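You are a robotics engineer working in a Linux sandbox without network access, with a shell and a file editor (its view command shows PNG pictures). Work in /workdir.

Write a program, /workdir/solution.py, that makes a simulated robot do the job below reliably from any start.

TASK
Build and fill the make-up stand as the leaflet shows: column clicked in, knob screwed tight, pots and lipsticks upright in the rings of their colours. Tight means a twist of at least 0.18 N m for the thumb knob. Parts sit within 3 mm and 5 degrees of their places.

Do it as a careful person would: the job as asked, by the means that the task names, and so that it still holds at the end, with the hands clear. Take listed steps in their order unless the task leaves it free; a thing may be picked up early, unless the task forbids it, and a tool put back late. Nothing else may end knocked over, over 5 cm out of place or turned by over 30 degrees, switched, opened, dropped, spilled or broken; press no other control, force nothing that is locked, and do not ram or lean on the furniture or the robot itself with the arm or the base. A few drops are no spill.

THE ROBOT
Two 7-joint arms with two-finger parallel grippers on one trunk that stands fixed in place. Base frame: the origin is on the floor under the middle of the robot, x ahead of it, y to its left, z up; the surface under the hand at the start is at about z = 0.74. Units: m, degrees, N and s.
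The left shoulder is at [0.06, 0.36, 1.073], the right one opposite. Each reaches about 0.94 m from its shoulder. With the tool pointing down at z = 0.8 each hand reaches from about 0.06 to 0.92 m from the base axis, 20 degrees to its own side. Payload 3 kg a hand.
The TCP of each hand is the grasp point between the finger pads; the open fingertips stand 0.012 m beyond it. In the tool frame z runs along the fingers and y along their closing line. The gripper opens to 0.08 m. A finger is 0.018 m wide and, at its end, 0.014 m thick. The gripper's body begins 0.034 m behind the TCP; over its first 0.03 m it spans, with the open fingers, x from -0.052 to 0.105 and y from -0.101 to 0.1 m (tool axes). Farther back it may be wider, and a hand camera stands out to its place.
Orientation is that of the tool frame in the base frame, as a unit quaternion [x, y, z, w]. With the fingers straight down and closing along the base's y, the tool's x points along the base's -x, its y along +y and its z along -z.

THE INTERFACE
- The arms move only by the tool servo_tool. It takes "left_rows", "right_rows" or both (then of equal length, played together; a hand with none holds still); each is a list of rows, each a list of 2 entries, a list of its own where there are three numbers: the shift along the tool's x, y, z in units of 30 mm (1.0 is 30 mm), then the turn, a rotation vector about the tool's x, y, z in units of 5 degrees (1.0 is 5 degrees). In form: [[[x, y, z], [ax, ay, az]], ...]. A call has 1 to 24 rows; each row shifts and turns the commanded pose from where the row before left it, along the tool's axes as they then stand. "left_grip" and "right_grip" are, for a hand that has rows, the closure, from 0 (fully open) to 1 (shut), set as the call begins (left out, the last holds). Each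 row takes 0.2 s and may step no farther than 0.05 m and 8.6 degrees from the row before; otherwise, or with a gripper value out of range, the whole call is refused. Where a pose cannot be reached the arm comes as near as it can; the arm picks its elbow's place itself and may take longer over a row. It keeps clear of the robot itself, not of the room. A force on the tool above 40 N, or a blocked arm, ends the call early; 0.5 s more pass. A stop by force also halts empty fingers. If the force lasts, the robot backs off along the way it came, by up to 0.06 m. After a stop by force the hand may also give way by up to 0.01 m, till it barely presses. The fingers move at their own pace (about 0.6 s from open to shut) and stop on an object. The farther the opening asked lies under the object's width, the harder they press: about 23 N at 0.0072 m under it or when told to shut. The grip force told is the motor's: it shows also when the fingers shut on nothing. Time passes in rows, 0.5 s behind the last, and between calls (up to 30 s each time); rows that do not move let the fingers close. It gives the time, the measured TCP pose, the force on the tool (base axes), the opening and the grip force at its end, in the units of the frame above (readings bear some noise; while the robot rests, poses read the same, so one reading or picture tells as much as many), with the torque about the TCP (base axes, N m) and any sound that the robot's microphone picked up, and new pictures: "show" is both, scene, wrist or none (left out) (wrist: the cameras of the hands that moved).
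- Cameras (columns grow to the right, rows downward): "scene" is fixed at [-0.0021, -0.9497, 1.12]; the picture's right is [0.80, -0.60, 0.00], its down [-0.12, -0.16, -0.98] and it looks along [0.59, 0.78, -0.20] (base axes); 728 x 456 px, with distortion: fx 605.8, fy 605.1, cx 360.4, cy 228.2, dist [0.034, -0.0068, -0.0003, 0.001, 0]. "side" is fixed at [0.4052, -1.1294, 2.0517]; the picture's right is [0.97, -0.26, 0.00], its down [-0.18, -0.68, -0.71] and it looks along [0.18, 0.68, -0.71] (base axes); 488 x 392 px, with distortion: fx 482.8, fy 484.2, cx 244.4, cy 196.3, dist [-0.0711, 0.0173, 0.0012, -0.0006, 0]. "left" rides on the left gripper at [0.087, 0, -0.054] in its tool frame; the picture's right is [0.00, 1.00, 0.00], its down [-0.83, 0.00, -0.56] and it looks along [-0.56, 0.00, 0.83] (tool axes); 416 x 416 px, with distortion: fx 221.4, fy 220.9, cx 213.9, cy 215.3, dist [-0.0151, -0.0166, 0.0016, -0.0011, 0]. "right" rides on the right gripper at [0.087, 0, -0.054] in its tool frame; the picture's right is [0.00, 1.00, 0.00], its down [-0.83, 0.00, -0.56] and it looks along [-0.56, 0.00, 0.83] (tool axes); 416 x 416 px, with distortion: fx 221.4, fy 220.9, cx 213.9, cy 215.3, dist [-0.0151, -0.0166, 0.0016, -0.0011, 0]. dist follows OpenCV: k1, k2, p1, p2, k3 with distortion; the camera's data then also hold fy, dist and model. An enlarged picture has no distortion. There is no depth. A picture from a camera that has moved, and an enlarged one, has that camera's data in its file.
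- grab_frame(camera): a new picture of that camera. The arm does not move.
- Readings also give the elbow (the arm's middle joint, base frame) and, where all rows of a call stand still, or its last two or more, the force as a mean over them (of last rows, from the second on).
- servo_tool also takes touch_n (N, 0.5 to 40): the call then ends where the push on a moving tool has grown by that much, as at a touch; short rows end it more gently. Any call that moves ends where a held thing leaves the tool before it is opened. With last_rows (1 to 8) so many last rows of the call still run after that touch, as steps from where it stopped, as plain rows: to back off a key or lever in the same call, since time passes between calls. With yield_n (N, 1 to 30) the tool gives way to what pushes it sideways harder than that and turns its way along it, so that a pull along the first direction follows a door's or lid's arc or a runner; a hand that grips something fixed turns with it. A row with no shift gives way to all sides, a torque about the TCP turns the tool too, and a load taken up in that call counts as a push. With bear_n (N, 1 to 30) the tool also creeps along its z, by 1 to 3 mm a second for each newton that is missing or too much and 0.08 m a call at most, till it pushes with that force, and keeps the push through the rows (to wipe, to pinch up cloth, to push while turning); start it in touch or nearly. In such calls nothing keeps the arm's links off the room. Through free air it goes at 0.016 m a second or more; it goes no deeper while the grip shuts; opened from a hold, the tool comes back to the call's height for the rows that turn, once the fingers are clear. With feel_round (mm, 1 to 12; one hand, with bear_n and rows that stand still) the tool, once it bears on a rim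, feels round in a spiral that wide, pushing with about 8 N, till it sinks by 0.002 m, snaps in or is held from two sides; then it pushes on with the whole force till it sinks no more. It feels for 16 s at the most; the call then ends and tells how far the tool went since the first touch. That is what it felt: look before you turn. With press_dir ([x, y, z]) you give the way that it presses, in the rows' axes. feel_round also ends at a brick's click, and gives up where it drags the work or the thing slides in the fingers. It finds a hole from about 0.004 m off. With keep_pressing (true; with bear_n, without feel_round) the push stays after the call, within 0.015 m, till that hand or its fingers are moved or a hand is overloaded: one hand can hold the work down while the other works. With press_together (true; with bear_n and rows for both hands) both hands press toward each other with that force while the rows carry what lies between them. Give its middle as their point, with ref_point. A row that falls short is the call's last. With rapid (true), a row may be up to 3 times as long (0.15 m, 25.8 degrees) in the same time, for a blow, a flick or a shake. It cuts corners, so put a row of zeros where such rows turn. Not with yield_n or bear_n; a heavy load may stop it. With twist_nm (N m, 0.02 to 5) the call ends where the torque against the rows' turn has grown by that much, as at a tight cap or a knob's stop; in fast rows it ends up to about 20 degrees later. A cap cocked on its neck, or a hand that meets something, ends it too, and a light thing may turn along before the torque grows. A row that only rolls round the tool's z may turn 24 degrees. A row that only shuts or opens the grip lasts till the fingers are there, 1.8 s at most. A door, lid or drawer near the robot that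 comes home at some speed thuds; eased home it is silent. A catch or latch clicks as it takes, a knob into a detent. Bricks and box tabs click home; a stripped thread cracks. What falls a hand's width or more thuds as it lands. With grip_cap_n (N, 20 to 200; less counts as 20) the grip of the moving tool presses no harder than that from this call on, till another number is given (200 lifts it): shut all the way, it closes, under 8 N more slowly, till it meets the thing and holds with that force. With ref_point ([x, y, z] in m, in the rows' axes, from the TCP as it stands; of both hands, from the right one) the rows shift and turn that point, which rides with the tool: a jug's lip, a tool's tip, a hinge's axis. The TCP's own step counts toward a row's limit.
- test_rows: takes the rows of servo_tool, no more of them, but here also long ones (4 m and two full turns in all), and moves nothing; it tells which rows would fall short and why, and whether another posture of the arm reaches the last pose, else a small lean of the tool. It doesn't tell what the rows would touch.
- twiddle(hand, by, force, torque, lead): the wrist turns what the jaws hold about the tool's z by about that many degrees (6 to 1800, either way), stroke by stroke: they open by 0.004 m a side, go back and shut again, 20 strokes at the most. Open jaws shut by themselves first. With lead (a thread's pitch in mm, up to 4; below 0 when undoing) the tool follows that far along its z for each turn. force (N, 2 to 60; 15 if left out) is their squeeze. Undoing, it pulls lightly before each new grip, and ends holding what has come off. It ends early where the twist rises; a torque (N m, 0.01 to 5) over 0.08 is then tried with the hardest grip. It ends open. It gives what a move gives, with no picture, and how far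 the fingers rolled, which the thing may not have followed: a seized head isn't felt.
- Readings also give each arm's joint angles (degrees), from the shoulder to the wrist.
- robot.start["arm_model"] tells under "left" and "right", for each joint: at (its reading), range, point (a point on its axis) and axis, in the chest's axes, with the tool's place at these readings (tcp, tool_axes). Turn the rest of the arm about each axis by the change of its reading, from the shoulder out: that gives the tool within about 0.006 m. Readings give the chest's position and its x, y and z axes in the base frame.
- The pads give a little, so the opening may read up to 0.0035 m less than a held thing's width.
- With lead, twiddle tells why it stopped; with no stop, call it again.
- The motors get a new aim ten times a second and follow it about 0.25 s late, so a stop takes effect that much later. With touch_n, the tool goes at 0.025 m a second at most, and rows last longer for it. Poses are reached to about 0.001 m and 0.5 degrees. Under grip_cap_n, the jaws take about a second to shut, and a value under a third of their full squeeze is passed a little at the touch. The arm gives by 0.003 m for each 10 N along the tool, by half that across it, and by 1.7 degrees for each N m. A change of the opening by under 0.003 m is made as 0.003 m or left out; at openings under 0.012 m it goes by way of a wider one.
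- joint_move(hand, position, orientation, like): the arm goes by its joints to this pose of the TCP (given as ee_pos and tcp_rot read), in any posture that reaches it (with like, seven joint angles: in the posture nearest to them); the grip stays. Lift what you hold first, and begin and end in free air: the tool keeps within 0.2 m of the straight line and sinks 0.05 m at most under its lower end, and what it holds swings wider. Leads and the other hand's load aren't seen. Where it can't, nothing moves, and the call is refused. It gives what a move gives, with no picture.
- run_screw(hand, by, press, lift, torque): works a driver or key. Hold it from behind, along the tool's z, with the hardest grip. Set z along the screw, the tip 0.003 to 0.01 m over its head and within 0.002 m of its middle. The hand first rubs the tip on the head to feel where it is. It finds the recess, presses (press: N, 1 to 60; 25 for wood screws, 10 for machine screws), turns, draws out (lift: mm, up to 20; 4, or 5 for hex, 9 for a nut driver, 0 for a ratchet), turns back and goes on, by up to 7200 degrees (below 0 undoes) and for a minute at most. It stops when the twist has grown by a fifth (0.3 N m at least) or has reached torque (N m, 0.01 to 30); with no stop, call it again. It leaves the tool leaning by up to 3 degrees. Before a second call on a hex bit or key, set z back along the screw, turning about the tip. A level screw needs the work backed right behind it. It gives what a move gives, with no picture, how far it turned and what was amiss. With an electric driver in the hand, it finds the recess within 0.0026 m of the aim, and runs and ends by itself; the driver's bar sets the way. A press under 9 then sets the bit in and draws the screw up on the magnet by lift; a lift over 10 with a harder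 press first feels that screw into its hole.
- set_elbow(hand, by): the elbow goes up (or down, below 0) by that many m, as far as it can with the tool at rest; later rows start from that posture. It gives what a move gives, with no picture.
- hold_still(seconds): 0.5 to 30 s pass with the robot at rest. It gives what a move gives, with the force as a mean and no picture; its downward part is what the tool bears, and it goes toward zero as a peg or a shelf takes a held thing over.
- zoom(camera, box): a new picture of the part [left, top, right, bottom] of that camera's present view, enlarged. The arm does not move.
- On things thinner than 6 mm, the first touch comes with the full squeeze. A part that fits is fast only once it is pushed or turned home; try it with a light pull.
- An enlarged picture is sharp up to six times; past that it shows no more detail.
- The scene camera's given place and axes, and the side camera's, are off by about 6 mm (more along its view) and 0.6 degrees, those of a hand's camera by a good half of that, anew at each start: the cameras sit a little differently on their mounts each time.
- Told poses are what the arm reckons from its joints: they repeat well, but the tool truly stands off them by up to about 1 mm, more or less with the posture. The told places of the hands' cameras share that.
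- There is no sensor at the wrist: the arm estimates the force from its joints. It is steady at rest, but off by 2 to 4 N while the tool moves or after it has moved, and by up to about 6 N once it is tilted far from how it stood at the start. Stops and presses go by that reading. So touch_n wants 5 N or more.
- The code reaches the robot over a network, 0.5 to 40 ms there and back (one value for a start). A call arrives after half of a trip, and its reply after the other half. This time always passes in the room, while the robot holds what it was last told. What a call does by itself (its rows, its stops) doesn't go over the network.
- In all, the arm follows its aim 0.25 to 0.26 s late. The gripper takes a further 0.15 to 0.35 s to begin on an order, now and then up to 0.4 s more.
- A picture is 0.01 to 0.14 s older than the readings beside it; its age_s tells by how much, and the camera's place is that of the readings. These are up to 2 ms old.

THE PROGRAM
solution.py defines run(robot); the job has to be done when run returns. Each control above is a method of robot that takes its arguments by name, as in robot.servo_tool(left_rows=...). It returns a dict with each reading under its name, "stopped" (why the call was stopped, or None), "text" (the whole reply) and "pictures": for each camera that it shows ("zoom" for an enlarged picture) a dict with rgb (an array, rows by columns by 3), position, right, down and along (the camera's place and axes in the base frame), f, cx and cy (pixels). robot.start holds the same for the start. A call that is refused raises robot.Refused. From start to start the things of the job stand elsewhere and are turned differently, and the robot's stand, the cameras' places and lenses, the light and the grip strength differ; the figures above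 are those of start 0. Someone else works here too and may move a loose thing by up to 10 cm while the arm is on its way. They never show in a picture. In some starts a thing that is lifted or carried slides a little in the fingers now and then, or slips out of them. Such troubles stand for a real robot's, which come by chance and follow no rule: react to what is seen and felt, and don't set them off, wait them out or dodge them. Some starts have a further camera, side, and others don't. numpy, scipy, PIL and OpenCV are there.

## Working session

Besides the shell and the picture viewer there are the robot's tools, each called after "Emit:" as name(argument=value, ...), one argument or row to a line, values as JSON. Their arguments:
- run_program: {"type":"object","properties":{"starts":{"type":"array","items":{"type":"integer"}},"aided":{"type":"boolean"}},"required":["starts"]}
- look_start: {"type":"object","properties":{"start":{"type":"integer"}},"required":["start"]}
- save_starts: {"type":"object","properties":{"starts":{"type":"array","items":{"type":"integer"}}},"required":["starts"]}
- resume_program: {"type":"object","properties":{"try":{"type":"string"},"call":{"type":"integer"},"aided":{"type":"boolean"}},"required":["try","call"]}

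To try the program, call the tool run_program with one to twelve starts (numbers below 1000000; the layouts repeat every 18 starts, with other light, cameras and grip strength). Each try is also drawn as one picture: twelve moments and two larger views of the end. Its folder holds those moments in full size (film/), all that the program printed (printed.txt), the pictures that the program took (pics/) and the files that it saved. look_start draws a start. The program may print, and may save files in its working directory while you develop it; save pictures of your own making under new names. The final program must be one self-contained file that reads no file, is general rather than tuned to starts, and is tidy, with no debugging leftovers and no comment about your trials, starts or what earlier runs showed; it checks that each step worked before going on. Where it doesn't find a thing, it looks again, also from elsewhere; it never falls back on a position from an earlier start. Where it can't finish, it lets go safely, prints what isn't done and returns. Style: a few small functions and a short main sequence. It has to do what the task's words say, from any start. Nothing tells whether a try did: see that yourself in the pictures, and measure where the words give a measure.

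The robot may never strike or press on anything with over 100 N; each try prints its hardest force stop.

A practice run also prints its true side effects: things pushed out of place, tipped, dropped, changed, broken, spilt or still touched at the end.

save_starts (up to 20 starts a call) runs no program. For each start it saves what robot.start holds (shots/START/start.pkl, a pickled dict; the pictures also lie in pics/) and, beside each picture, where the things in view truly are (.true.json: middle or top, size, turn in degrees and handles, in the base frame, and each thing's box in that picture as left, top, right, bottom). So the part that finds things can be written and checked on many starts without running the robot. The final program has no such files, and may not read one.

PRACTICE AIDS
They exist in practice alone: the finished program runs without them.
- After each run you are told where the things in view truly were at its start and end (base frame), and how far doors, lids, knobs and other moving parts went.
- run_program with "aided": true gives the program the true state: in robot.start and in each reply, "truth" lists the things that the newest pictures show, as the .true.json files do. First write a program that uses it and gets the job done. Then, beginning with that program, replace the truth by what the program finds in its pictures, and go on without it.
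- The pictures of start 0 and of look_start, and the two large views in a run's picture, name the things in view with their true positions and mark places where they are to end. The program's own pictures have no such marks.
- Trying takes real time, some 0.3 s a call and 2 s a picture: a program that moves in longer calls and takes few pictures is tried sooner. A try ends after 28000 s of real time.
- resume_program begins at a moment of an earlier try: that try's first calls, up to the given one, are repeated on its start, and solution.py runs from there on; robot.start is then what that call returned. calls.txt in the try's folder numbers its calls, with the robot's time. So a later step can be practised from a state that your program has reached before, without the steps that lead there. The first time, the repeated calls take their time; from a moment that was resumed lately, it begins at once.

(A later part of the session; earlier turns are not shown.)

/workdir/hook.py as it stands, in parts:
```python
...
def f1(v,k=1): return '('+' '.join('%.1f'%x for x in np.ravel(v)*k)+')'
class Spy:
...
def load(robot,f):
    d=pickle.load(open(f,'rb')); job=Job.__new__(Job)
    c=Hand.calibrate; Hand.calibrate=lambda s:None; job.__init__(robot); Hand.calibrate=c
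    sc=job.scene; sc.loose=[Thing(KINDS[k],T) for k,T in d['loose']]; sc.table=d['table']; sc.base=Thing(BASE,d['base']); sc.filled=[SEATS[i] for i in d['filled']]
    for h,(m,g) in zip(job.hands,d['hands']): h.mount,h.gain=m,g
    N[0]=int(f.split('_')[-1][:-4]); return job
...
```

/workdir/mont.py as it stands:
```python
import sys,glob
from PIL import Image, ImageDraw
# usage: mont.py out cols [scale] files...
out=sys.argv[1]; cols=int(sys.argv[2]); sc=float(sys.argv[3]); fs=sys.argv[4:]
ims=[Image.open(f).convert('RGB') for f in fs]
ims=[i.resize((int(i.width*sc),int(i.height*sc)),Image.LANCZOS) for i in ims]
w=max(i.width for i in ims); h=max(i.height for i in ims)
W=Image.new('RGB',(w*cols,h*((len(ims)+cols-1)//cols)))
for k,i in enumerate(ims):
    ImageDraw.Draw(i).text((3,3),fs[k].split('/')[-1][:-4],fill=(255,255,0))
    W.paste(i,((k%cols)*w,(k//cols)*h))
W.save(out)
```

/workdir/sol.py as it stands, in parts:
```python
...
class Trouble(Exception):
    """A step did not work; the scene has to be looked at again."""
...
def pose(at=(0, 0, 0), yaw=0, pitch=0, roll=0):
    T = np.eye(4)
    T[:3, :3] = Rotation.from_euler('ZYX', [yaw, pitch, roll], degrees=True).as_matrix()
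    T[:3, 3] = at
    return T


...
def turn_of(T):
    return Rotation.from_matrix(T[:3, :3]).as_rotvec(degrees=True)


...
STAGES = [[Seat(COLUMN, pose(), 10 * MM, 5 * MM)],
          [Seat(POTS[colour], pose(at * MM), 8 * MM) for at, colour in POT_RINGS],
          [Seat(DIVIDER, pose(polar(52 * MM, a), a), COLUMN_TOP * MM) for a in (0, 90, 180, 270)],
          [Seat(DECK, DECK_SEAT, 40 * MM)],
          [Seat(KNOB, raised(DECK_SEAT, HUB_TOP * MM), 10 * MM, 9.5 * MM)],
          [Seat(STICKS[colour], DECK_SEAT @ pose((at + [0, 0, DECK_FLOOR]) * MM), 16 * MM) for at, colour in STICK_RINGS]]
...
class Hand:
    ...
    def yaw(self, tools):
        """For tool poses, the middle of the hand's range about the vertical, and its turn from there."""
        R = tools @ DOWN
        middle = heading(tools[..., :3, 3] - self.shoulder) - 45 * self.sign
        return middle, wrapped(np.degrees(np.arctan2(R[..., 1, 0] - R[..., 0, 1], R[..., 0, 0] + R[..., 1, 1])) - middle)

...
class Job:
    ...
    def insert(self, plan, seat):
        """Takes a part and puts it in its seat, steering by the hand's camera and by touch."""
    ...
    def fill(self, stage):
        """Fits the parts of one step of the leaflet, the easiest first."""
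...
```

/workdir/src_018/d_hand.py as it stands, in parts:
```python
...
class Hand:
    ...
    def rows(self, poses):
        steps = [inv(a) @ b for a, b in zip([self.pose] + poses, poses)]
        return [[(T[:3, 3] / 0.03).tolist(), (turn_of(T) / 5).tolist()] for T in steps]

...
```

Emit:
resume_program(
  try="020_start133",
  call=312,
)

```text
start 133: the program ran to its end; ended at 763 s after 78 calls; force stops 0; side effects: stand divider2 is still touched; picture: runs/021_start133/film.png
truly, at the start (base frame, m): stand base middle [0.77, 0.045, 0.759], turned -90.0 degrees; pink balm pot middle [0.641, -0.297, 0.765], turned 162.0 degrees; green balm pot middle [0.871, -0.095, 0.758], turned -20.0 degrees; pink balm pot middle [0.804, -0.355, 0.765], turned 33.0 degrees; green balm pot middle [0.793, -0.198, 0.765], turned 173.0 degrees; bamboo divider middle [0.689, 0.47, 0.782], turned 9.0 degrees; bamboo divider middle [0.698, 0.413, 0.782], turned 9.0 degrees; bamboo divider middle [0.708, 0.356, 0.782], turned 9.0 degrees; bamboo divider middle [0.717, 0.299, 0.782], turned 9.0 degrees; upper deck middle [0.829, 0.454, 0.762], turned -81.0 degrees; red-cased lipstick middle [0.747, -0.334, 0.783], turned 57.0 degrees; purple-cased lipstick middle [0.573, -0.223, 0.776], turned 152.0 degrees; orange-cased lipstick middle [0.637, -0.217, 0.783], turned 153.0 degrees; red-cased lipstick middle [0.632, -0.166, 0.783], turned -147.0 degrees; purple-cased lipstick middle [0.571, -0.289, 0.776], turned 126.0 degrees; orange-cased lipstick middle [0.696, -0.301, 0.783], turned 134.0 degrees
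truly, at the end (base frame, m): stand base middle [0.656, -0.004, 0.759], turned -122.0 degrees; pink balm pot middle [0.669, -0.059, 0.776], turned -20.0 degrees; green balm pot middle [0.601, -0.016, 0.776], turned -22.0 degrees; pink balm pot middle [0.642, 0.051, 0.776], turned 91.0 degrees; green balm pot middle [0.711, 0.009, 0.776], turned 37.0 degrees; bamboo divider middle [0.611, 0.023, 0.793], turned -32.0 degrees; bamboo divider middle [0.683, 0.041, 0.793], turned -122.0 degrees; bamboo divider middle [0.701, -0.031, 0.81], turned 148.0 degrees; bamboo divider middle [0.717, 0.299, 0.782], turned 9.0 degrees; upper deck middle [0.829, 0.454, 0.762], turned -81.0 degrees; red-cased lipstick middle [0.747, -0.334, 0.783], turned 57.0 degrees; purple-cased lipstick middle [0.573, -0.223, 0.776], turned 152.0 degrees; orange-cased lipstick middle [0.637, -0.217, 0.783], turned 153.0 degrees; red-cased lipstick middle [0.632, -0.166, 0.783], turned -147.0 degrees; purple-cased lipstick middle [0.571, -0.289, 0.776], turned 126.0 degrees; orange-cased lipstick middle [0.696, -0.301, 0.783], turned 134.0 degrees
```

```bash
cd /workdir; ls runs/021_start133 | grep "^x_.*png" | tr '\n' ' '; cat runs/021_start133/log.txt | cut -c1-160 | tail -32; cd runs/021_start133; python3 ../../mont.py ../../v/a.png 4 0.6 $(ls x_g*_w.png x_v*_w.png)
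```

```text
x_a_scene.png x_a_side.png x_a_w.png x_b_scene.png x_b_side.png x_b_w.png x_c_scene.png x_c_side.png x_c_w.png x_d_scene.png x_d_side.png x_d_w.png x_e_scene.png x_e_side.png x_e_w.png x_f_scene.png x_f_side.png x_f_w.png x_g00_w.png x_g01_w.png x_g02_w.png x_g03_w.png x_g10_w.png x_g11_w.png x_g12_w.png x_g13_w.png x_v00_w.png x_v01_w.png x_v02_w.png x_v03_w.png x_v10_w.png x_v11_w.png x_v12_w.png x_v13_w.png [344] GRASP divider left cost 0.7 tilt 0 dir 65 cam -171 reach 0.535 at (679.9 350.2 809.3)
[347] fit divider m0.95 (-0.2 0.1 0.8) (-0.0 -0.0 -0.0) at (706.3 354.6 747.0) 
[350] lower 0.4 (0.2 0.4) Fz 3
[353] held divider m0.74 (-0.0 0.0 9.7) (0.1 -0.6 0.3)  #3 (m0 0.69)
[356] fit base m0.74 (2.8 -0.9 1.7) (-0.0 -0.0 -0.6) at (657.0 -4.3 759.5) 
[360] held divider m0.84 (0.0 -0.0 -1.7) (-0.0 -1.9 -0.3)  
[361] fit base m0.73 (-0.5 0.2 -0.4) (-0.0 0.0 0.1) at (656.5 -4.1 759.0) 
[367] PIC a (-0.1 0.2 96.1)
[369] lower 0.3 (0.3 -0.6) Fz 3
[372] PIC b (0.3 -0.6 60.3)
[374] lower -0.5 (-0.2 0.0) Fz 3
[377] PIC c (-0.2 0.0 23.5)
[378] lower 19.8 (0.2 0.4) Fz 3
[381] PIC d (0.2 0.4 19.8)
[386] PIC e (-0.7 0.1 24.8)
[387] lower 22.3 (1.3 -0.0) Fz 1
[390] PIC f (0.1 0.7 20.5)
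```

View /workdir/v/a.png

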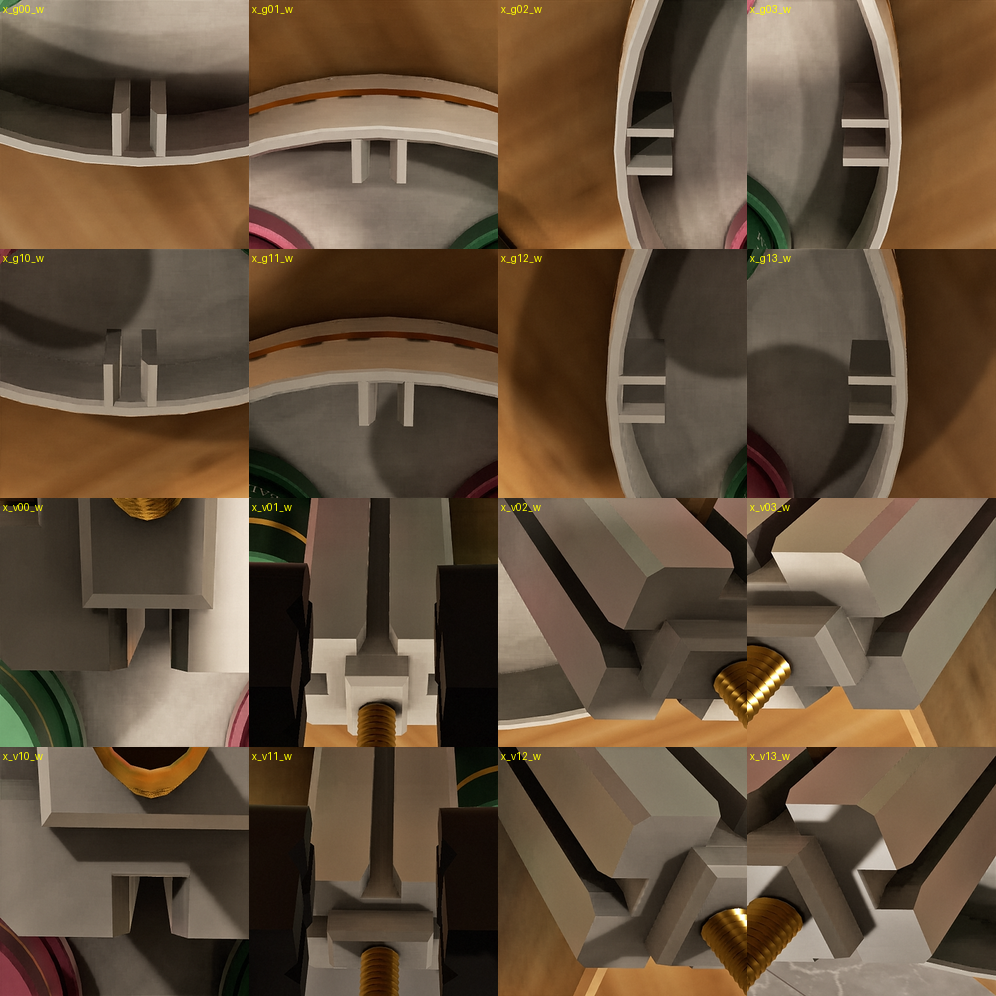

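```bash
cd /workdir/runs/021_start133; python3 ../../mont.py ../../v/a.png 4 0.7 x_c_w.png x_d_w.png x_e_w.png x_f_w.png; python3 ../../mont.py ../../v/b.png 2 0.75 x_a_scene.png x_c_scene.png x_d_scene.png x_f_scene.png
```

```text
(no output)
```

View /workdir/v/a.png

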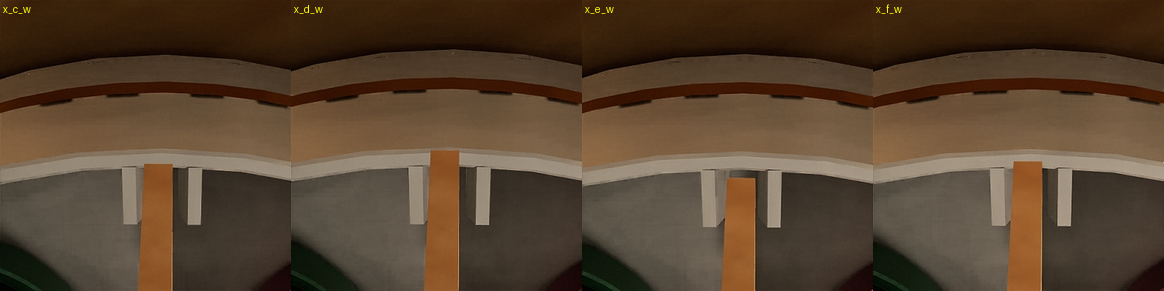

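View /workdir/v/b.png

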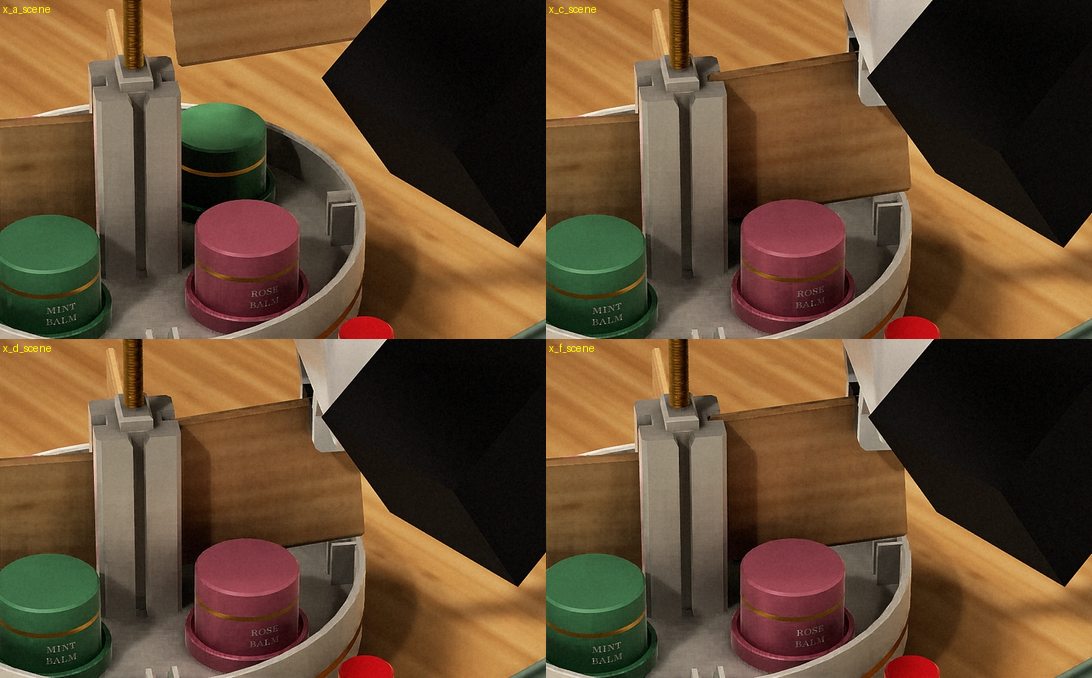

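```bash
cd /workdir && python3 - <<'E'
import glob,re
for f in sorted(glob.glob('runs/01[89]*/log.txt')+glob.glob('runs/020*/log.txt')):
    g=''
    for l in open(f):
        if 'GRASP' in l: g=re.sub(r' cost \S+| dir \S+| cam.*','',l.strip())[:40]
        if ' held ' in l and ('divider' not in l or '/01' in f):
            v=[float(x) for x in re.findall(r'-?\d+\.\d+',l)]
            if max(map(abs,v[1:4]))>1.5 or max(map(abs,v[4:7]))>2: print(f[5:17],g,'|',l.strip()[:90])
E
```

```text
018_start109 [119] GRASP column left tilt 25 | [129] held column m0.86 (-3.6 0.1 0.8) (-0.2 0.4 -0.3)
018_start109 [296] GRASP green pot right tilt 38 | [306] held pot m0.85 (-0.0 -0.1 0.2) (0.1 -3.4 0.0)
018_start109 [337] GRASP divider left tilt 0 | [359]    servo l bear_=8 feel_=4 (699.0 -1.6 821.8) F (-0.8 0.2 -1.1) w3.4 it sank and bea
018_start109 [363] GRASP divider left tilt 0 | [378] held divider m0.77 (-2.0 -0.0 1.2) (0.1 -0.7 0.1)
018_start109 [387] GRASP divider left tilt 0 | [415] held divider m0.54 (0.0 -0.0 2.0) (-0.0 -1.5 0.1)
018_start109 [387] GRASP divider left tilt 0 | [415] held divider m0.77 (-1.5 0.0 -0.4) (0.0 -14.8 -0.2)
018_start109 [387] GRASP divider left tilt 0 | [424] held divider m0.83 (-2.1 -0.0 1.2) (-0.2 -0.7 0.4)
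018_start109 [387] GRASP divider left tilt 0 | [444] held divider m0.72 (-1.8 0.0 1.7) (0.1 -1.3 0.1)
018_start109 [387] GRASP divider left tilt 0 | [455] held divider m0.62 (-0.9 -0.1 2.5) (0.1 -0.8 -0.3)
018_start109 [387] GRASP divider left tilt 0 | [455] held divider m0.72 (-9.6 -0.1 1.9) (0.2 -4.9 -0.4)
018_start109 [511] GRASP divider left tilt 0 | [520] held divider m0.88 (1.2 0.1 -2.3) (0.2 1.4 0.1)
018_start109 [511] GRASP divider left tilt 0 | [533]    servo l bear_=8 feel_=4 (594.8 30.3 819.5) F (0.8 0.0 -0.3) w3.9 it sank and bear
018_start110 [35] GRASP column left tilt 50 | [45] held column m0.69 (-2.5 0.1 1.5) (0.0 1.3 -0.0)
018_start110 [111] GRASP pink pot right tilt 30 | [128] held pot m0.78 (-1.1 0.0 1.6) (0.1 0.7 -0.1)
018_start110 [139] GRASP green pot right tilt 30 | [149] held pot m0.90 (-1.9 -0.2 2.2) (0.1 3.4 0.0)
018_start110 [139] GRASP green pot right tilt 30 | [156] held pot m0.84 (-1.6 0.1 1.1) (-0.0 1.5 -0.0)
018_start110 [139] GRASP green pot right tilt 30 | [163]    servo r bear_=8 feel_=4 (638.4 -47.4 795.3) F (0.7 0.7 -0.9) w40.9 it sank and be
018_start110 [167] GRASP divider left tilt 0 | [190]    servo l bear_=8 feel_=4 (674.0 -25.6 822.3) F (3.5 0.7 -0.2) w3.4 it sank and bea
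018_start110 [194] GRASP divider left tilt 0 | [213]    servo l bear_=8 feel_=4 (687.9 40.8 821.8) F (-0.8 -0.9 0.3) w3.4 it sank and bea
018_start110 [240] GRASP divider left tilt 0 | [256] held divider m0.67 (-0.7 -0.0 -0.6) (0.2 -3.4 0.1)
018_start110 [240] GRASP divider left tilt 0 | [262]    servo l bear_=8 feel_=4 (603.6 70.4 821.8) F (-0.3 -0.8 0.4) w3.4 it sank and bea
018_start110 [315] GRASP red lipstick right tilt 0 | [325] held lipstick m0.78 (-1.6 -0.0 -0.2) (0.5 1.5 0.0)
018_start110 [340] GRASP red lipstick left tilt 0 | [351] held lipstick m0.73 (-3.3 -0.0 0.2) (0.4 1.9 0.0)
018_start110 [387] GRASP purple lipstick right tilt 0 | [396] held lipstick m0.83 (-2.2 0.1 0.4) (-0.3 1.9 0.0)
018_start110 [433] GRASP orange lipstick right tilt 0 | [442] held lipstick m0.82 (-2.2 -0.0 0.7) (-0.1 1.5 0.0)
018_start110 [457] GRASP orange lipstick left tilt 15 | [468] held lipstick m0.70 (-2.9 0.1 0.4) (0.2 1.6 0.1)
018_start111 [96] GRASP column left tilt 20 | [105] held column m0.25 (-2.2 -0.1 -0.4) (0.1 0.8 -0.1)
018_start111 [130] GRASP column left tilt 20 | [139] held column m0.25 (-2.9 -0.1 0.8) (0.2 -0.6 0.0)
018_start111 [198] GRASP column left tilt 35 | [208] held column m0.38 (2.4 0.5 2.9) (-1.2 -1.5 1.8)
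018_start111 [198] GRASP column left tilt 35 | [208] held column m0.43 (4.5 0.5 2.2) (-1.2 -3.7 1.7)
018_start111 [234] GRASP column left tilt 35 | [244] held column m0.72 (1.2 0.0 0.0) (-0.3 -3.8 0.3)
018_start112 [35] GRASP column left tilt 35 | [45] held column m0.17 (2.1 -0.2 0.9) (0.2 1.8 -0.3)
018_start112 [71] GRASP column left tilt 35 | [81] held column m0.75 (1.3 -0.1 2.0) (-0.1 -0.1 0.3)
018_start112 [248] GRASP green pot right tilt 30 | [258] held pot m0.91 (-1.7 -0.1 0.8) (0.0 1.3 0.0)
018_start112 [300] GRASP divider left tilt 0 | [315] held divider m0.65 (-2.0 0.0 3.6) (0.2 -0.5 0.0)
018_start112 [300] GRASP divider left tilt 0 | [315] held divider m0.74 (-2.2 0.1 7.4) (0.2 -0.5 -0.1)
018_start112 [324] GRASP divider left tilt 0 | [341] held divider m0.90 (-1.5 0.0 4.5) (-0.1 2.4 -0.1)
018_start112 [350] GRASP divider left tilt 0 | [372]    servo l bear_=8 feel_=4 (670.6 112.4 821.2) F (-2.0 -0.3 -0.8) w3.5 it sank and b
018_start112 [428] GRASP red lipstick right tilt 0 | [438] held lipstick m0.63 (-2.3 -0.1 -0.3) (0.3 1.2 0.0)
018_start112 [453] GRASP red lipstick right tilt 0 | [462] held lipstick m0.62 (-2.1 -0.1 1.5) (0.1 0.3 0.0)
018_start112 [453] GRASP red lipstick right tilt 0 | [468] held lipstick m0.64 (-1.7 0.1 -0.5) (0.0 2.5 -0.0)
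018_start112 [528] GRASP orange lipstick left tilt 15 | [538] held lipstick m0.74 (-1.9 -0.1 4.0) (-0.2 -0.2 0.1)
018_start112 [528] GRASP orange lipstick left tilt 15 | [550]    servo l bear_=8 feel_=4 (644.8 113.9 909.4) F (0.9 1.2 1.1) w19.4 it sank and bea
018_start112 [554] GRASP orange lipstick right tilt 1 | [564] held lipstick m0.76 (-1.5 -0.1 4.0) (0.2 -1.8 -0.0)
018_start112 [554] GRASP orange lipstick right tilt 1 | [576]    servo r bear_=8 feel_=4 (666.2 14.9 909.0) F (0.1 0.8 -0.4) w19.2 it sank and bea
018_start114 [34] GRASP column left tilt 35 | [44] held column m0.14 (2.2 -0.3 0.2) (0.2 2.3 -0.5)
018_start114 [150] GRASP green pot right tilt 30 | [160] held pot m0.89 (-1.9 -0.2 0.8) (0.1 1.1 0.0)
018_start114 [201] GRASP divider left tilt 0 | [228] held divider m0.43 (0.2 0.1 1.6) (-0.0 0.0 -0.6)
018_start114 [201] GRASP divider left tilt 0 | [228] held divider m0.67 (6.5 0.1 4.8) (-0.0 8.2 -0.2)
018_start114 [250] GRASP divider left tilt 0 | [266] held divider m0.83 (-2.2 0.1 1.3) (-0.0 -1.0 -0.1)
018_start114 [250] GRASP divider left tilt 0 | [266] held divider m0.88 (-4.6 0.1 1.4) (-0.1 0.2 -0.1)
018_start114 [275] GRASP divider left tilt 0 | [297]    servo l bear_=8 feel_=4 (678.9 -37.5 821.6) F (-0.2 -0.9 -0.3) w3.2 it sank and b
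018_start114 [301] GRASP divider left tilt 0 | [323]    servo l bear_=8 feel_=4 (608.8 30.1 821.4) F (-0.4 -0.1 1.3) w3.2 it sank and bea
018_start114 [381] GRASP red lipstick right tilt 0 | [392] held lipstick m0.78 (-2.6 0.1 0.3) (0.1 2.2 0.0)
018_start114 [381] GRASP red lipstick right tilt 0 | [392] held lipstick m0.83 (-5.8 0.1 1.6) (0.1 5.0 -0.0)
018_start114 [406] GRASP red lipstick right tilt 0 | [415] held lipstick m0.64 (-2.0 -0.1 0.0) (-0.1 0.9 0.0)
018_start114 [406] GRASP red lipstick right tilt 0 | [421] held lipstick m0.62 (-1.8 0.0 0.4) (-0.0 1.9 0.0)
018_start114 [430] GRASP purple lipstick right tilt 0 | [439] held lipstick m0.77 (-2.7 -0.0 0.2) (-0.1 1.3 0.0)
018_start114 [452] GRASP purple lipstick right tilt 0 | [467] held lipstick m0.72 (-1.6 -0.0 0.1) (0.0 2.1 0.0)
018_start114 [521] GRASP orange lipstick right tilt 1 | [530] held lipstick m0.80 (-1.8 -0.1 -0.1) (0.3 1.0 0.1)
018_start115 [34] GRASP column left tilt 45 | [44] held column m0.11 (1.2 -0.1 1.9) (0.1 0.3 -0.1)
018_start115 [123] GRASP green pot right tilt 0 | [132] held pot m0.91 (-1.7 -0.0 0.1) (0.2 0.2 -0.0)
018_start115 [172] GRASP green pot right tilt 30 | [182] held pot m0.92 (-2.2 -0.0 0.2) (0.0 0.3 -0.0)
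018_start115 [172] GRASP green pot right tilt 30 | [183]    servo r  (839.2 -104.7 1000.0) F (-0.3 1.8 1.9) w7.9 the held thing left the tool
018_start115 [229] GRASP divider left tilt 0 | [250]    servo l bear_=8 feel_=4 (692.2 23.0 820.5) F (-1.1 1.2 2.8) w4.0 it sank and bear
018_start115 [278] GRASP divider left tilt 0 | [288] held divider m0.74 (2.3 -0.0 -0.9) (0.1 0.0 -0.0)
018_start115 [303] GRASP divider left tilt 0 | [311]    servo l  (681.8 410.5 888.1) F (-1.3 -0.2 2.1) w0.0 the held thing left the tool
018_start122 [113] GRASP green pot right tilt 30 | [124] held pot m0.95 (-0.7 0.0 1.8) (-0.1 0.5 0.0)
018_start122 [140] GRASP green pot left tilt 30 | [152] held pot m0.75 (-2.1 -0.0 1.1) (0.1 2.8 -0.1)
018_start122 [140] GRASP green pot left tilt 30 | [159] held pot m0.33 (2.0 0.0 1.3) (-0.0 0.2 -0.0)
018_start122 [168] GRASP divider left tilt 0 | [178] held divider m0.76 (1.7 -0.0 -1.6) (0.1 0.5 0.3)
018_start122 [168] GRASP divider left tilt 0 | [178] held divider m0.80 (2.2 0.2 -4.6) (0.2 -2.5 0.1)
018_start122 [168] GRASP divider left tilt 0 | [184] held divider m0.81 (-0.1 0.1 3.2) (-0.0 3.2 -0.1)
018_start122 [218] GRASP divider left tilt 0 | [233] held divider m0.38 (1.9 0.5 2.0) (0.2 -0.2 -0.3)
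018_start122 [218] GRASP divider left tilt 0 | [233] held divider m0.64 (5.1 0.2 10.8) (-0.1 2.4 0.5)
018_start122 [218] GRASP divider left tilt 0 | [239]    servo l bear_=8 feel_=4 (649.0 153.1 846.1) F (-0.3 0.2 -0.2) w3.0 it sank and be
018_start122 [218] GRASP divider left tilt 0 | [241]    servo l bear_=8 feel_=4 (647.6 153.5 846.2) F (-0.5 -0.7 1.3) w3.0 it sank and be
018_start122 [218] GRASP divider left tilt 0 | [243]    servo l bear_=8 feel_=4 (643.7 151.2 842.0) F (-0.7 0.4 0.7) w3.0 it sank and bea
018_start122 [218] GRASP divider left tilt 0 | [244] held divider m0.40 (-3.4 0.1 -7.1) (-0.0 -0.8 -0.2)
018_start122 [218] GRASP divider left tilt 0 | [261]    servo l bear_=8 feel_=4 (642.0 151.3 841.5) F (-3.0 -0.3 2.2) w3.3 it sank and be
018_start122 [218] GRASP divider left tilt 0 | [263]    servo l bear_=8 feel_=4 (639.4 151.0 841.5) F (2.0 -0.5 -0.4) w3.3 it sank and be
018_start122 [218] GRASP divider left tilt 0 | [273] held divider m0.65 (2.7 -0.1 8.7) (0.0 -7.7 0.3)
018_start122 [218] GRASP divider left tilt 0 | [279]    servo l bear_=8 feel_=4 (639.1 150.8 840.2) F (-0.4 -0.6 1.2) w3.3 it sank and be
018_start122 [218] GRASP divider left tilt 0 | [281]    servo l bear_=8 feel_=4 (637.2 150.4 840.3) F (1.0 0.6 -1.4) w3.3 it sank and bea
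018_start122 [218] GRASP divider left tilt 0 | [283]    servo l bear_=8 feel_=4 (635.1 150.3 840.1) F (0.2 -0.4 -1.4) w3.3 it sank and be
018_start122 [309] GRASP divider left tilt 0 | [330]    servo l bear_=8 feel_=4 (634.7 154.6 820.7) F (-0.2 0.7 -0.2) w3.6 it sank and be
018_start122 [334] GRASP divider left tilt 0 | [350] held divider m0.83 (2.0 0.1 -1.1) (-0.1 -0.1 -0.1)
018_start122 [410] GRASP red lipstick right tilt 0 | [420] held lipstick m0.87 (-2.6 0.0 0.4) (0.0 2.1 -0.0)
018_start122 [435] GRASP purple lipstick right tilt 0 | [444] held lipstick m0.69 (-1.8 0.0 0.8) (-0.1 0.6 0.0)
018_start122 [487] GRASP orange lipstick left tilt 0 | [497] held lipstick m0.84 (-3.0 -0.0 0.1) (-0.1 1.5 0.0)
018_start122 [487] GRASP orange lipstick left tilt 0 | [504] held lipstick m0.69 (-2.1 -0.0 0.6) (0.1 2.0 0.0)
018_start122 [538] GRASP red lipstick right tilt 30 | [548] held lipstick m0.90 (-2.6 0.0 0.7) (-0.2 1.4 0.0)
018_start122 [538] GRASP red lipstick right tilt 30 | [549]    servo r  (756.4 -134.0 999.4) F (-0.8 -0.7 0.1) w0.0 the held thing left the tool
018_start123 [200] GRASP divider left tilt 0 | [210] held divider m0.65 (1.0 0.1 1.6) (-0.1 -0.2 -0.0)
018_start123 [200] GRASP divider left tilt 0 | [217] held divider m0.73 (-2.4 -0.0 1.3) (0.2 -0.9 -0.0)
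018_start123 [224] GRASP divider left tilt 0 | [244]    servo l bear_=8 feel_=4 (674.7 -14.1 823.5) F (0.5 1.6 0.9) w3.5 it sank and bear
018_start123 [248] GRASP divider left tilt 0 | [269]    servo l bear_=8 feel_=4 (670.9 53.7 822.7) F (-1.4 0.1 0.7) w3.5 it sank and bear
018_start123 [352] GRASP red lipstick right tilt 0 | [362] held lipstick m0.72 (-2.4 -0.1 0.6) (0.1 1.6 0.0)
018_start123 [426] GRASP orange lipstick right tilt 0 | [440] held lipstick m0.75 (-2.3 -0.1 0.7) (0.3 1.9 0.0)
018_start123 [426] GRASP orange lipstick right tilt 0 | [444]    servo r bear_=8 feel_=4 (594.8 26.2 909.8) F (1.7 0.5 -0.5) w19.5 it sank and bea
018_start123 [448] GRASP orange lipstick left tilt 15 | [467] held lipstick m0.68 (-2.3 -0.2 0.8) (0.0 -1.1 0.0)
018_start123 [448] GRASP orange lipstick left tilt 15 | [473]    servo l bear_=8 feel_=4 (686.7 7.0 909.7) F (0.9 1.2 -0.4) w19.5 it sank and bear
018_start123 [477] GRASP red lipstick right tilt 30 | [487] held lipstick m0.74 (-1.6 -0.1 1.0) (0.2 0.4 -0.1)
020_start127 [128] GRASP green pot right tilt 0 | [137]    servo r  (761.3 -270.0 842.0) F (-0.2 -0.3 1.5) w30.0 the held thing left the too
020_start127 [184] GRASP pink pot right tilt 0 | [194] held pot m0.84 (-1.5 0.2 2.9) (-0.1 -0.2 0.0)
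020_start127 [207] GRASP green pot right tilt 30 | [216] held pot m0.88 (-0.5 0.0 2.8) (-0.2 1.4 0.1)
020_start127 [263] GRASP divider left tilt 0 | [271]    servo l  (596.3 385.6 891.1) F (0.3 -0.1 0.8) w0.0 the held thing left the tool
020_start129 [176] GRASP green pot right tilt 0 | [187] held pot m0.88 (-0.9 0.1 1.7) (-0.1 0.1 0.0)
020_start129 [202] GRASP pink pot right tilt 0 | [211] held pot m0.90 (0.5 -0.2 2.1) (-0.0 0.9 -0.1)
020_start129 [274] GRASP green pot right tilt 40 | [285] held pot m0.98 (0.2 0.1 1.0) (0.0 -2.8 0.1)
020_start129 [290] GRASP green pot right tilt 0 | [311]    servo r bear_=8 feel_=4 (593.4 4.4 788.5) F (-0.7 0.3 -1.6) w41.0 it sank and bea
020_start129 [1178] GRASP purple lipstick right tilt  | [1193] held lipstick m0.65 (0.6 0.0 -0.1) (-0.1 3.5 -0.0)
020_start129 [1178] GRASP purple lipstick right tilt  | [1199]    servo r bear_=8 feel_=4 (629.5 84.5 910.7) F (2.8 -2.0 -2.0) w19.2 it sank and b
020_start130 [131] GRASP pink pot right tilt 0 | [141] held pot m0.96 (-0.0 0.2 14.4) (-0.1 1.0 -0.0)  #2 (m0 0.25)
020_start130 [156] GRASP green pot right tilt 0 | [165] held pot m0.86 (-0.9 0.0 2.3) (0.0 -0.1 -0.0)
020_start130 [156] GRASP green pot right tilt 0 | [166]    servo r  (636.7 121.2 829.9) F (1.1 1.7 -0.1) w0.0 the held thing left the tool h
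020_start130 [857] GRASP deck left tilt 0 | [876]    servo l bear_=8 feel_=4 (622.3 50.6 878.0) F (-0.7 -1.9 0.3) w31.7 it sank and be
020_start130 [857] GRASP deck left tilt 0 | [878]    servo l bear_=8 feel_=4 (622.3 50.4 877.4) F (0.6 -0.1 1.3) w31.7 it sank and bea
020_start130 [857] GRASP deck left tilt 0 | [881] held deck m0.66 (-0.4 0.0 -0.2) (-0.0 6.3 -0.7)
020_start130 [857] GRASP deck left tilt 0 | [896]    servo l bear_=8 feel_=4 (618.6 52.8 873.5) F (-5.5 -0.2 3.4) w31.7 it sank and be
020_start130 [857] GRASP deck left tilt 0 | [898]    servo l bear_=8 feel_=4 (617.2 53.5 873.6) F (3.8 -3.8 -0.9) w31.7 it sank and be
020_start130 [857] GRASP deck left tilt 0 | [900]    servo l bear_=8 feel_=4 (614.6 53.3 873.6) F (-3.1 -3.9 0.1) w31.7 it sank and be
020_start130 [857] GRASP deck left tilt 0 | [901] held deck m0.67 (-0.3 -0.1 -0.5) (-0.2 5.6 -0.8)
020_start130 [857] GRASP deck left tilt 0 | [921] held deck m0.52 (-0.1 -0.1 -1.0) (0.2 4.8 -1.3)
020_start130 [948] GRASP deck left tilt 0 | [963] held deck m0.75 (0.2 -0.0 4.4) (0.3 -0.9 1.6)
020_start130 [948] GRASP deck left tilt 0 | [971]    servo l bear_=8 feel_=4 (611.0 72.7 879.8) F (1.9 -3.1 1.2) w31.4 it sank and bea
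020_start130 [948] GRASP deck left tilt 0 | [974] held deck m0.66 (0.2 -0.0 0.3) (0.8 -5.0 0.7)
020_start130 [948] GRASP deck left tilt 0 | [986]    servo l bear_=8 feel_=4 (623.0 74.5 880.6) F (0.7 -2.0 0.9) w31.4 it sank and bea
020_start130 [948] GRASP deck left tilt 0 | [989] held deck m0.69 (0.5 0.0 -0.1) (0.0 -3.9 1.4)
020_start133 [78] GRASP column left tilt 40 | [88] held column m0.79 (-2.5 -0.0 1.7) (-0.2 1.6 0.4)  #2 (m0 0.71)
020_start133 [136] GRASP pink pot right tilt 0 | [145] held pot m0.90 (-0.4 0.0 1.8) (-0.1 0.8 -0.0)
020_start133 [160] GRASP pink pot right tilt 0 | [169] held pot m0.79 (-1.6 -0.1 1.3) (-0.2 1.3 -0.0)
020_start133 [185] GRASP green pot right tilt 0 | [195] held pot m0.84 (-1.0 0.1 1.9) (0.0 0.3 0.0)
020_start135 [210] GRASP green pot right tilt 30 | [218]    servo r  (739.0 -179.3 829.3) F (-2.6 -0.5 -0.1) w0.0 the held thing left the too
020_start135 [265] GRASP pink pot right tilt 30 | [275] held pot m0.85 (0.0 -0.1 1.8) (-0.1 -1.0 -0.0)
020_start135 [265] GRASP pink pot right tilt 30 | [290]    servo r bear_=8 feel_=4 (635.6 9.6 789.9) F (-1.8 0.9 0.2) w41.1 it sank and bear
020_start136 [138] GRASP pink pot right tilt 0 | [147] held pot m0.91 (-0.6 0.1 2.2) (0.0 0.4 -0.0)
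020_start136 [210] GRASP green pot right tilt 40 | [221] held pot m0.99 (-2.0 0.1 1.2) (-0.0 -4.1 -0.0)  #1 (m0 0.94)
020_start136 [495] GRASP red lipstick right tilt 0 | [511] held lipstick m0.70 (-1.2 0.1 10.0) (0.2 -2.8 0.0)  #3 (m0 0.63)
020_start136 [495] GRASP red lipstick right tilt 0 | [517]    servo r bear_=8 feel_=4 (618.9 -38.3 910.4) F (-3.2 1.4 1.8) w19.3 it sank and be
020_start136 [696] GRASP red lipstick right tilt 15 | [711] held lipstick m0.63 (-0.1 0.1 1.6) (0.0 0.1 -0.0)
020_start136 [696] GRASP red lipstick right tilt 15 | [717]    servo r bear_=8 feel_=4 (670.6 45.5 908.9) F (-0.1 -1.3 -0.4) w19.3 it sank and b
020_start136 [722] GRASP orange lipstick right tilt 1 | [731] held lipstick m0.67 (-2.1 0.2 0.8) (-0.2 0.6 -0.1)  #2 (m0 0.61)
020_start136 [859] GRASP orange lipstick right tilt 1 | [868] held lipstick m0.90 (3.0 -0.0 14.3) (0.1 -4.2 0.0)  #3 (m0 0.64)
020_start136 [859] GRASP orange lipstick right tilt 1 | [880]    servo r bear_=8 feel_=4 (693.8 3.1 918.6) F (-0.8 -1.0 0.2) w18.6 it sank and bea
020_start138 [99] GRASP column left tilt 40 | [108] held column m0.62 (1.2 0.8 -8.1) (0.3 3.6 0.5)  #1 (m0 0.47)
020_start138 [161] GRASP column left tilt 40 | [171] held column m0.64 (0.4 0.7 -5.0) (0.2 4.2 0.3)  #1 (m0 0.58)
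020_start143 [169] GRASP green pot right tilt 40 | [181] held pot m1.00 (0.1 -0.1 0.7) (0.1 -3.1 0.0)
```

```bash
cd /workdir && cat > solution.py <<'E'
import sys; sys.path.insert(0,'/workdir')
import hook, sol, pickle
from sol import *
from hook import f1
def run(robot):
    R=hook.Spy(robot); job=hook.load(R,'/workdir/runs/020_start127/state_076.pkl'); sc=job.scene; L=job.hands[0]
    print([j['range'] for j in pickle.load(open('/workdir/shots/0/start.pkl','rb'))['arm_model']['left']['joints']] if 0 else '')
    fo=Hand.follow
    def follow(s,poses,**o):
        if len(poses)<6: return fo(s,poses,**o)
        steps=[inv(a)@b for a,b in zip([s.pose]+poses,poses)]; rows=[[(T[:3,3]/0.03).tolist(),(turn_of(T)/5).tolist()] for T in steps]
        print(robot.test_rows(**{s.side+'_rows':rows[:24]})['text'][:600])
        for k in range(0,len(poses),3):
            fo(s,poses[k:k+3],**o); r=robot.hold_still(seconds=.5); T=poses[k:k+3][-1]
            print(k,f1(T[:3,3],1000),'err',f1(s.pose[:3,3]-T[:3,3],1000),'%.0f'%norm(turn_of(inv(T)@s.pose)),'yaw %.0f tilt %.0f'%(s.yaw(T)[1],np.degrees(np.arccos(-T[2,2]))),np.round(r['left_joint angles']).astype(int))
    Hand.follow=follow
    ap=Job.approach
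    def approach(s,p): ap(s,p); raise Trouble('ok')
    Job.approach=approach
    try: job.fill(STAGES[0])
    except Trouble as t: print(t)
E
python3 -c "
import pickle
m=pickle.load(open('shots/0/start.pkl','rb'))['arm_model']
for s in m: print(s,m[s])" | cut -c1-1200
```

```text
left {'at': [0.09, -0.66, -0.31, 131.77, -0.01, 48.94, -0.23], 'range': [[-164.0, 164.0], [-99.0, 99.0], [-164.0, 164.0], [6.0, 174.0], [-164.0, 164.0], [-33.0, 179.0], [-209.0, 119.0]], 'point': [[0.06, 0.36, 0.0], [0.06, 0.36, 0.0], [0.0563, 0.36, 0.316], [0.1388, 0.3603, 0.3169], [0.4824, 0.3616, 0.1266], [0.4824, 0.3616, 0.1266], [0.5703, 0.362, 0.0196]], 'axis': [[0.0, 0.0, -1.0], [0.0016, 1.0, 0.0], [0.0116, 0.0, -0.9999], [-0.0039, 1.0, -0.0001], [-0.7535, -0.0029, 0.6575], [-0.0037, 1.0, 0.0001], [0.0008, -0.0001, 1.0]], 'slides': [False, False, False, False, False, False, False], 'tcp': [0.5702, 0.362, -0.0804], 'tool_axes': [[-1.0, 0.0003, 0.0008], [0.0003, 1.0, 0.0001], [-0.0008, 0.0001, -1.0]]}
right {'at': [9.03, 5.09, 5.94, 125.34, -0.66, 49.57, 15.36], 'range': [[-164.0, 164.0], [-99.0, 99.0], [-164.0, 164.0], [6.0, 174.0], [-164.0, 164.0], [-33.0, 179.0], [-209.0, 119.0]], 'point': [[0.06, -0.36, 0.0], [0.06, -0.36, 0.0], [0.0877, -0.3556, 0.3148], [0.167, -0.3343, 0.3075], [0.5008, -0.2434, 0.1215], [0.5008, -0.2434, 0.1215], [0.5857, -0.22, 0.0145]], 'axis': [[0.0, 0.0, 1.0], [-0.157, 0.9876, 0.0], [0.0875, 0.0139, 0.9961], [-0.258, 0.9661, 0.0092], [0.7343, 0.2023, -0.648], [-0.2652, 0.9642, 0.0004], [0.0004, 0.0006, -1.0]], 'slides': [False, False, False, False, False, False, False], 'tcp': [0.5857, -0.22, -0.0855], 'tool_axes': [[-1.0, -0.0003, -0.0004], [-0.0003, 1.0, 0.0006], [0.0004, 0.0006, -1.0]]}
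```

Emit:
resume_program(
  try="020_start127",
  call=76,
)

```text
start 127: the program crashed; ended at 178 s after 15 calls; force stops 0; side effects: none; picture: runs/022_start127/film.png
truly, at the start (base frame, m): stand base middle [0.783, 0.086, 0.759], turned 155.0 degrees; pink balm pot middle [0.753, -0.145, 0.765], turned 117.0 degrees; green balm pot middle [0.917, -0.125, 0.758], turned 18.0 degrees; pink balm pot middle [0.828, -0.284, 0.765], turned -75.0 degrees; green balm pot middle [0.763, -0.272, 0.765], turned 11.0 degrees; bamboo divider middle [0.63, 0.496, 0.782], turned 7.0 degrees; bamboo divider middle [0.637, 0.439, 0.782], turned 7.0 degrees; bamboo divider middle [0.644, 0.381, 0.782], turned 7.0 degrees; bamboo divider middle [0.65, 0.323, 0.782], turned 7.0 degrees; upper deck middle [0.769, 0.474, 0.762], turned -83.0 degrees; red-cased lipstick middle [0.637, -0.232, 0.783], turned -166.0 degrees; purple-cased lipstick middle [0.67, -0.118, 0.783], turned -170.0 degrees; orange-cased lipstick middle [0.701, -0.277, 0.783], turned -91.0 degrees; red-cased lipstick middle [0.815, -0.15, 0.783], turned -55.0 degrees; purple-cased lipstick middle [0.684, -0.17, 0.783], turned 91.0 degrees; orange-cased lipstick middle [0.575, -0.233, 0.776], turned 175.0 degrees
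truly, at the end (base frame, m): stand base middle [0.649, 0.021, 0.759], turned 148.0 degrees; pink balm pot middle [0.753, -0.145, 0.765], turned 117.0 degrees; green balm pot middle [0.917, -0.125, 0.758], turned 18.0 degrees; pink balm pot middle [0.828, -0.284, 0.765], turned -75.0 degrees; green balm pot middle [0.763, -0.272, 0.765], turned 11.0 degrees; bamboo divider middle [0.616, 0.502, 0.782], turned 4.0 degrees; bamboo divider middle [0.62, 0.444, 0.782], turned 4.0 degrees; bamboo divider middle [0.625, 0.387, 0.782], turned 4.0 degrees; bamboo divider middle [0.628, 0.329, 0.782], turned 4.0 degrees; upper deck middle [0.754, 0.471, 0.762], turned -86.0 degrees; red-cased lipstick middle [0.637, -0.232, 0.783], turned -166.0 degrees; purple-cased lipstick middle [0.67, -0.118, 0.783], turned -170.0 degrees; orange-cased lipstick middle [0.701, -0.277, 0.783], turned -91.0 degrees; red-cased lipstick middle [0.815, -0.15, 0.783], turned -55.0 degrees; purple-cased lipstick middle [0.684, -0.17, 0.783], turned 91.0 degrees; orange-cased lipstick middle [0.575, -0.233, 0.776], turned 175.0 degrees
 would fall short: row 18, 22 (row 18: the arm is stretched; short by 0.001 m and 6.0 degrees; no clear posture reaches the last pose from here; it does with the tool turned by [3.0, -29.0, -6.0] degrees about the base axes)
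0 (865.8 189.9 932.9) err (0.2 -0.2 -0.2) 0 yaw 77 tilt 25 [ 31  53 -26  71   8  39  33]
3 (864.0 189.2 989.7) err (-0.7 -1.1 1.4) 0 yaw 71 tilt 23 [ 29  48 -23  69   8  45  26]
6 (858.5 187.2 989.7) err (0.2 1.9 -0.6) 0 yaw 55 tilt 17 [ 23  48 -16  66  10  51   7]
9 (853.0 185.1 989.7) err (0.4 -1.3 0.6) 0 yaw 39 tilt 11 [ 18  50 -10  58  10  61 -10]
12 (847.5 183.1 989.7) err (-0.3 0.6 -0.6) 0 yaw 23 tilt 6 [ 15  56  -7  45   8  74 -25]
15 (842.0 181.0 989.7) err (-0.3 1.1 -1.2) 6 yaw 7 tilt 0 [ 14  64  -6  29   6  85 -34]
Traceback (most recent call last):
  File "solution.py", line 20, in run
    try: job.fill(STAGES[0])
         ~~~~~~~~^^^^^^^^^^^
  File "/workdir/sol.py", line 1272, in fill
    elif self.approach(plan):
         ~~~~~~~~~~~~~^^^^^^
  File "solution.py", line 18, in approach
    def approach(s,p): ap(s,p); raise Trouble('ok')
                       ~~^^^^^
  File "/workdir/hook.py", line 53, in g
    r=f(s,*a,**k)
  File "/workdir/sol.py", line 1113, in approach
    hand.travel(raised(standoff(plan.start @ plan.grip.approach), HOVER))
    ~~~~~~~~~~~^^^^^^^^^^^^^^^^^^^^^^^^^^^^^^^^^^^^^^^^^^^^^^^^^^^^^^^^^^
  File "/workdir/sol.py", line 676, in travel
    stopped = self.follow([T for a, b in zip(corners, corners[1:]) for T in steps_between(a, b, 0.035, 8)])
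  File "solution.py", line 14, in follow
    fo(s,poses[k:k+3],**o); r=robot.hold_still(seconds=.5); T=poses[k:k+3][-1]
    ~~^^^^^^^^^^^^^^^^^^^^
  File "/workdir/sol.py", line 629, in follow
    reply = self.read(self.robot.servo_tool(**{self.side + '_rows': rows[k:k + 24]}, **options))
                      ~~~~~~~~~~~~~~~~~~~~~^^^^^^^^^^^^^^^^^^^^^^^^^^^^^^^^^^^^^^^^^^^^^^^^^^^^
  File "/workdir/hook.py", line 14, in call
    N[0]+=1; rep=getattr(s.r,n)(**k)
                 ~~~~~~~~~~~~~~^^^^^
Refused: row 1 steps farther than a row can; nothing moved
```

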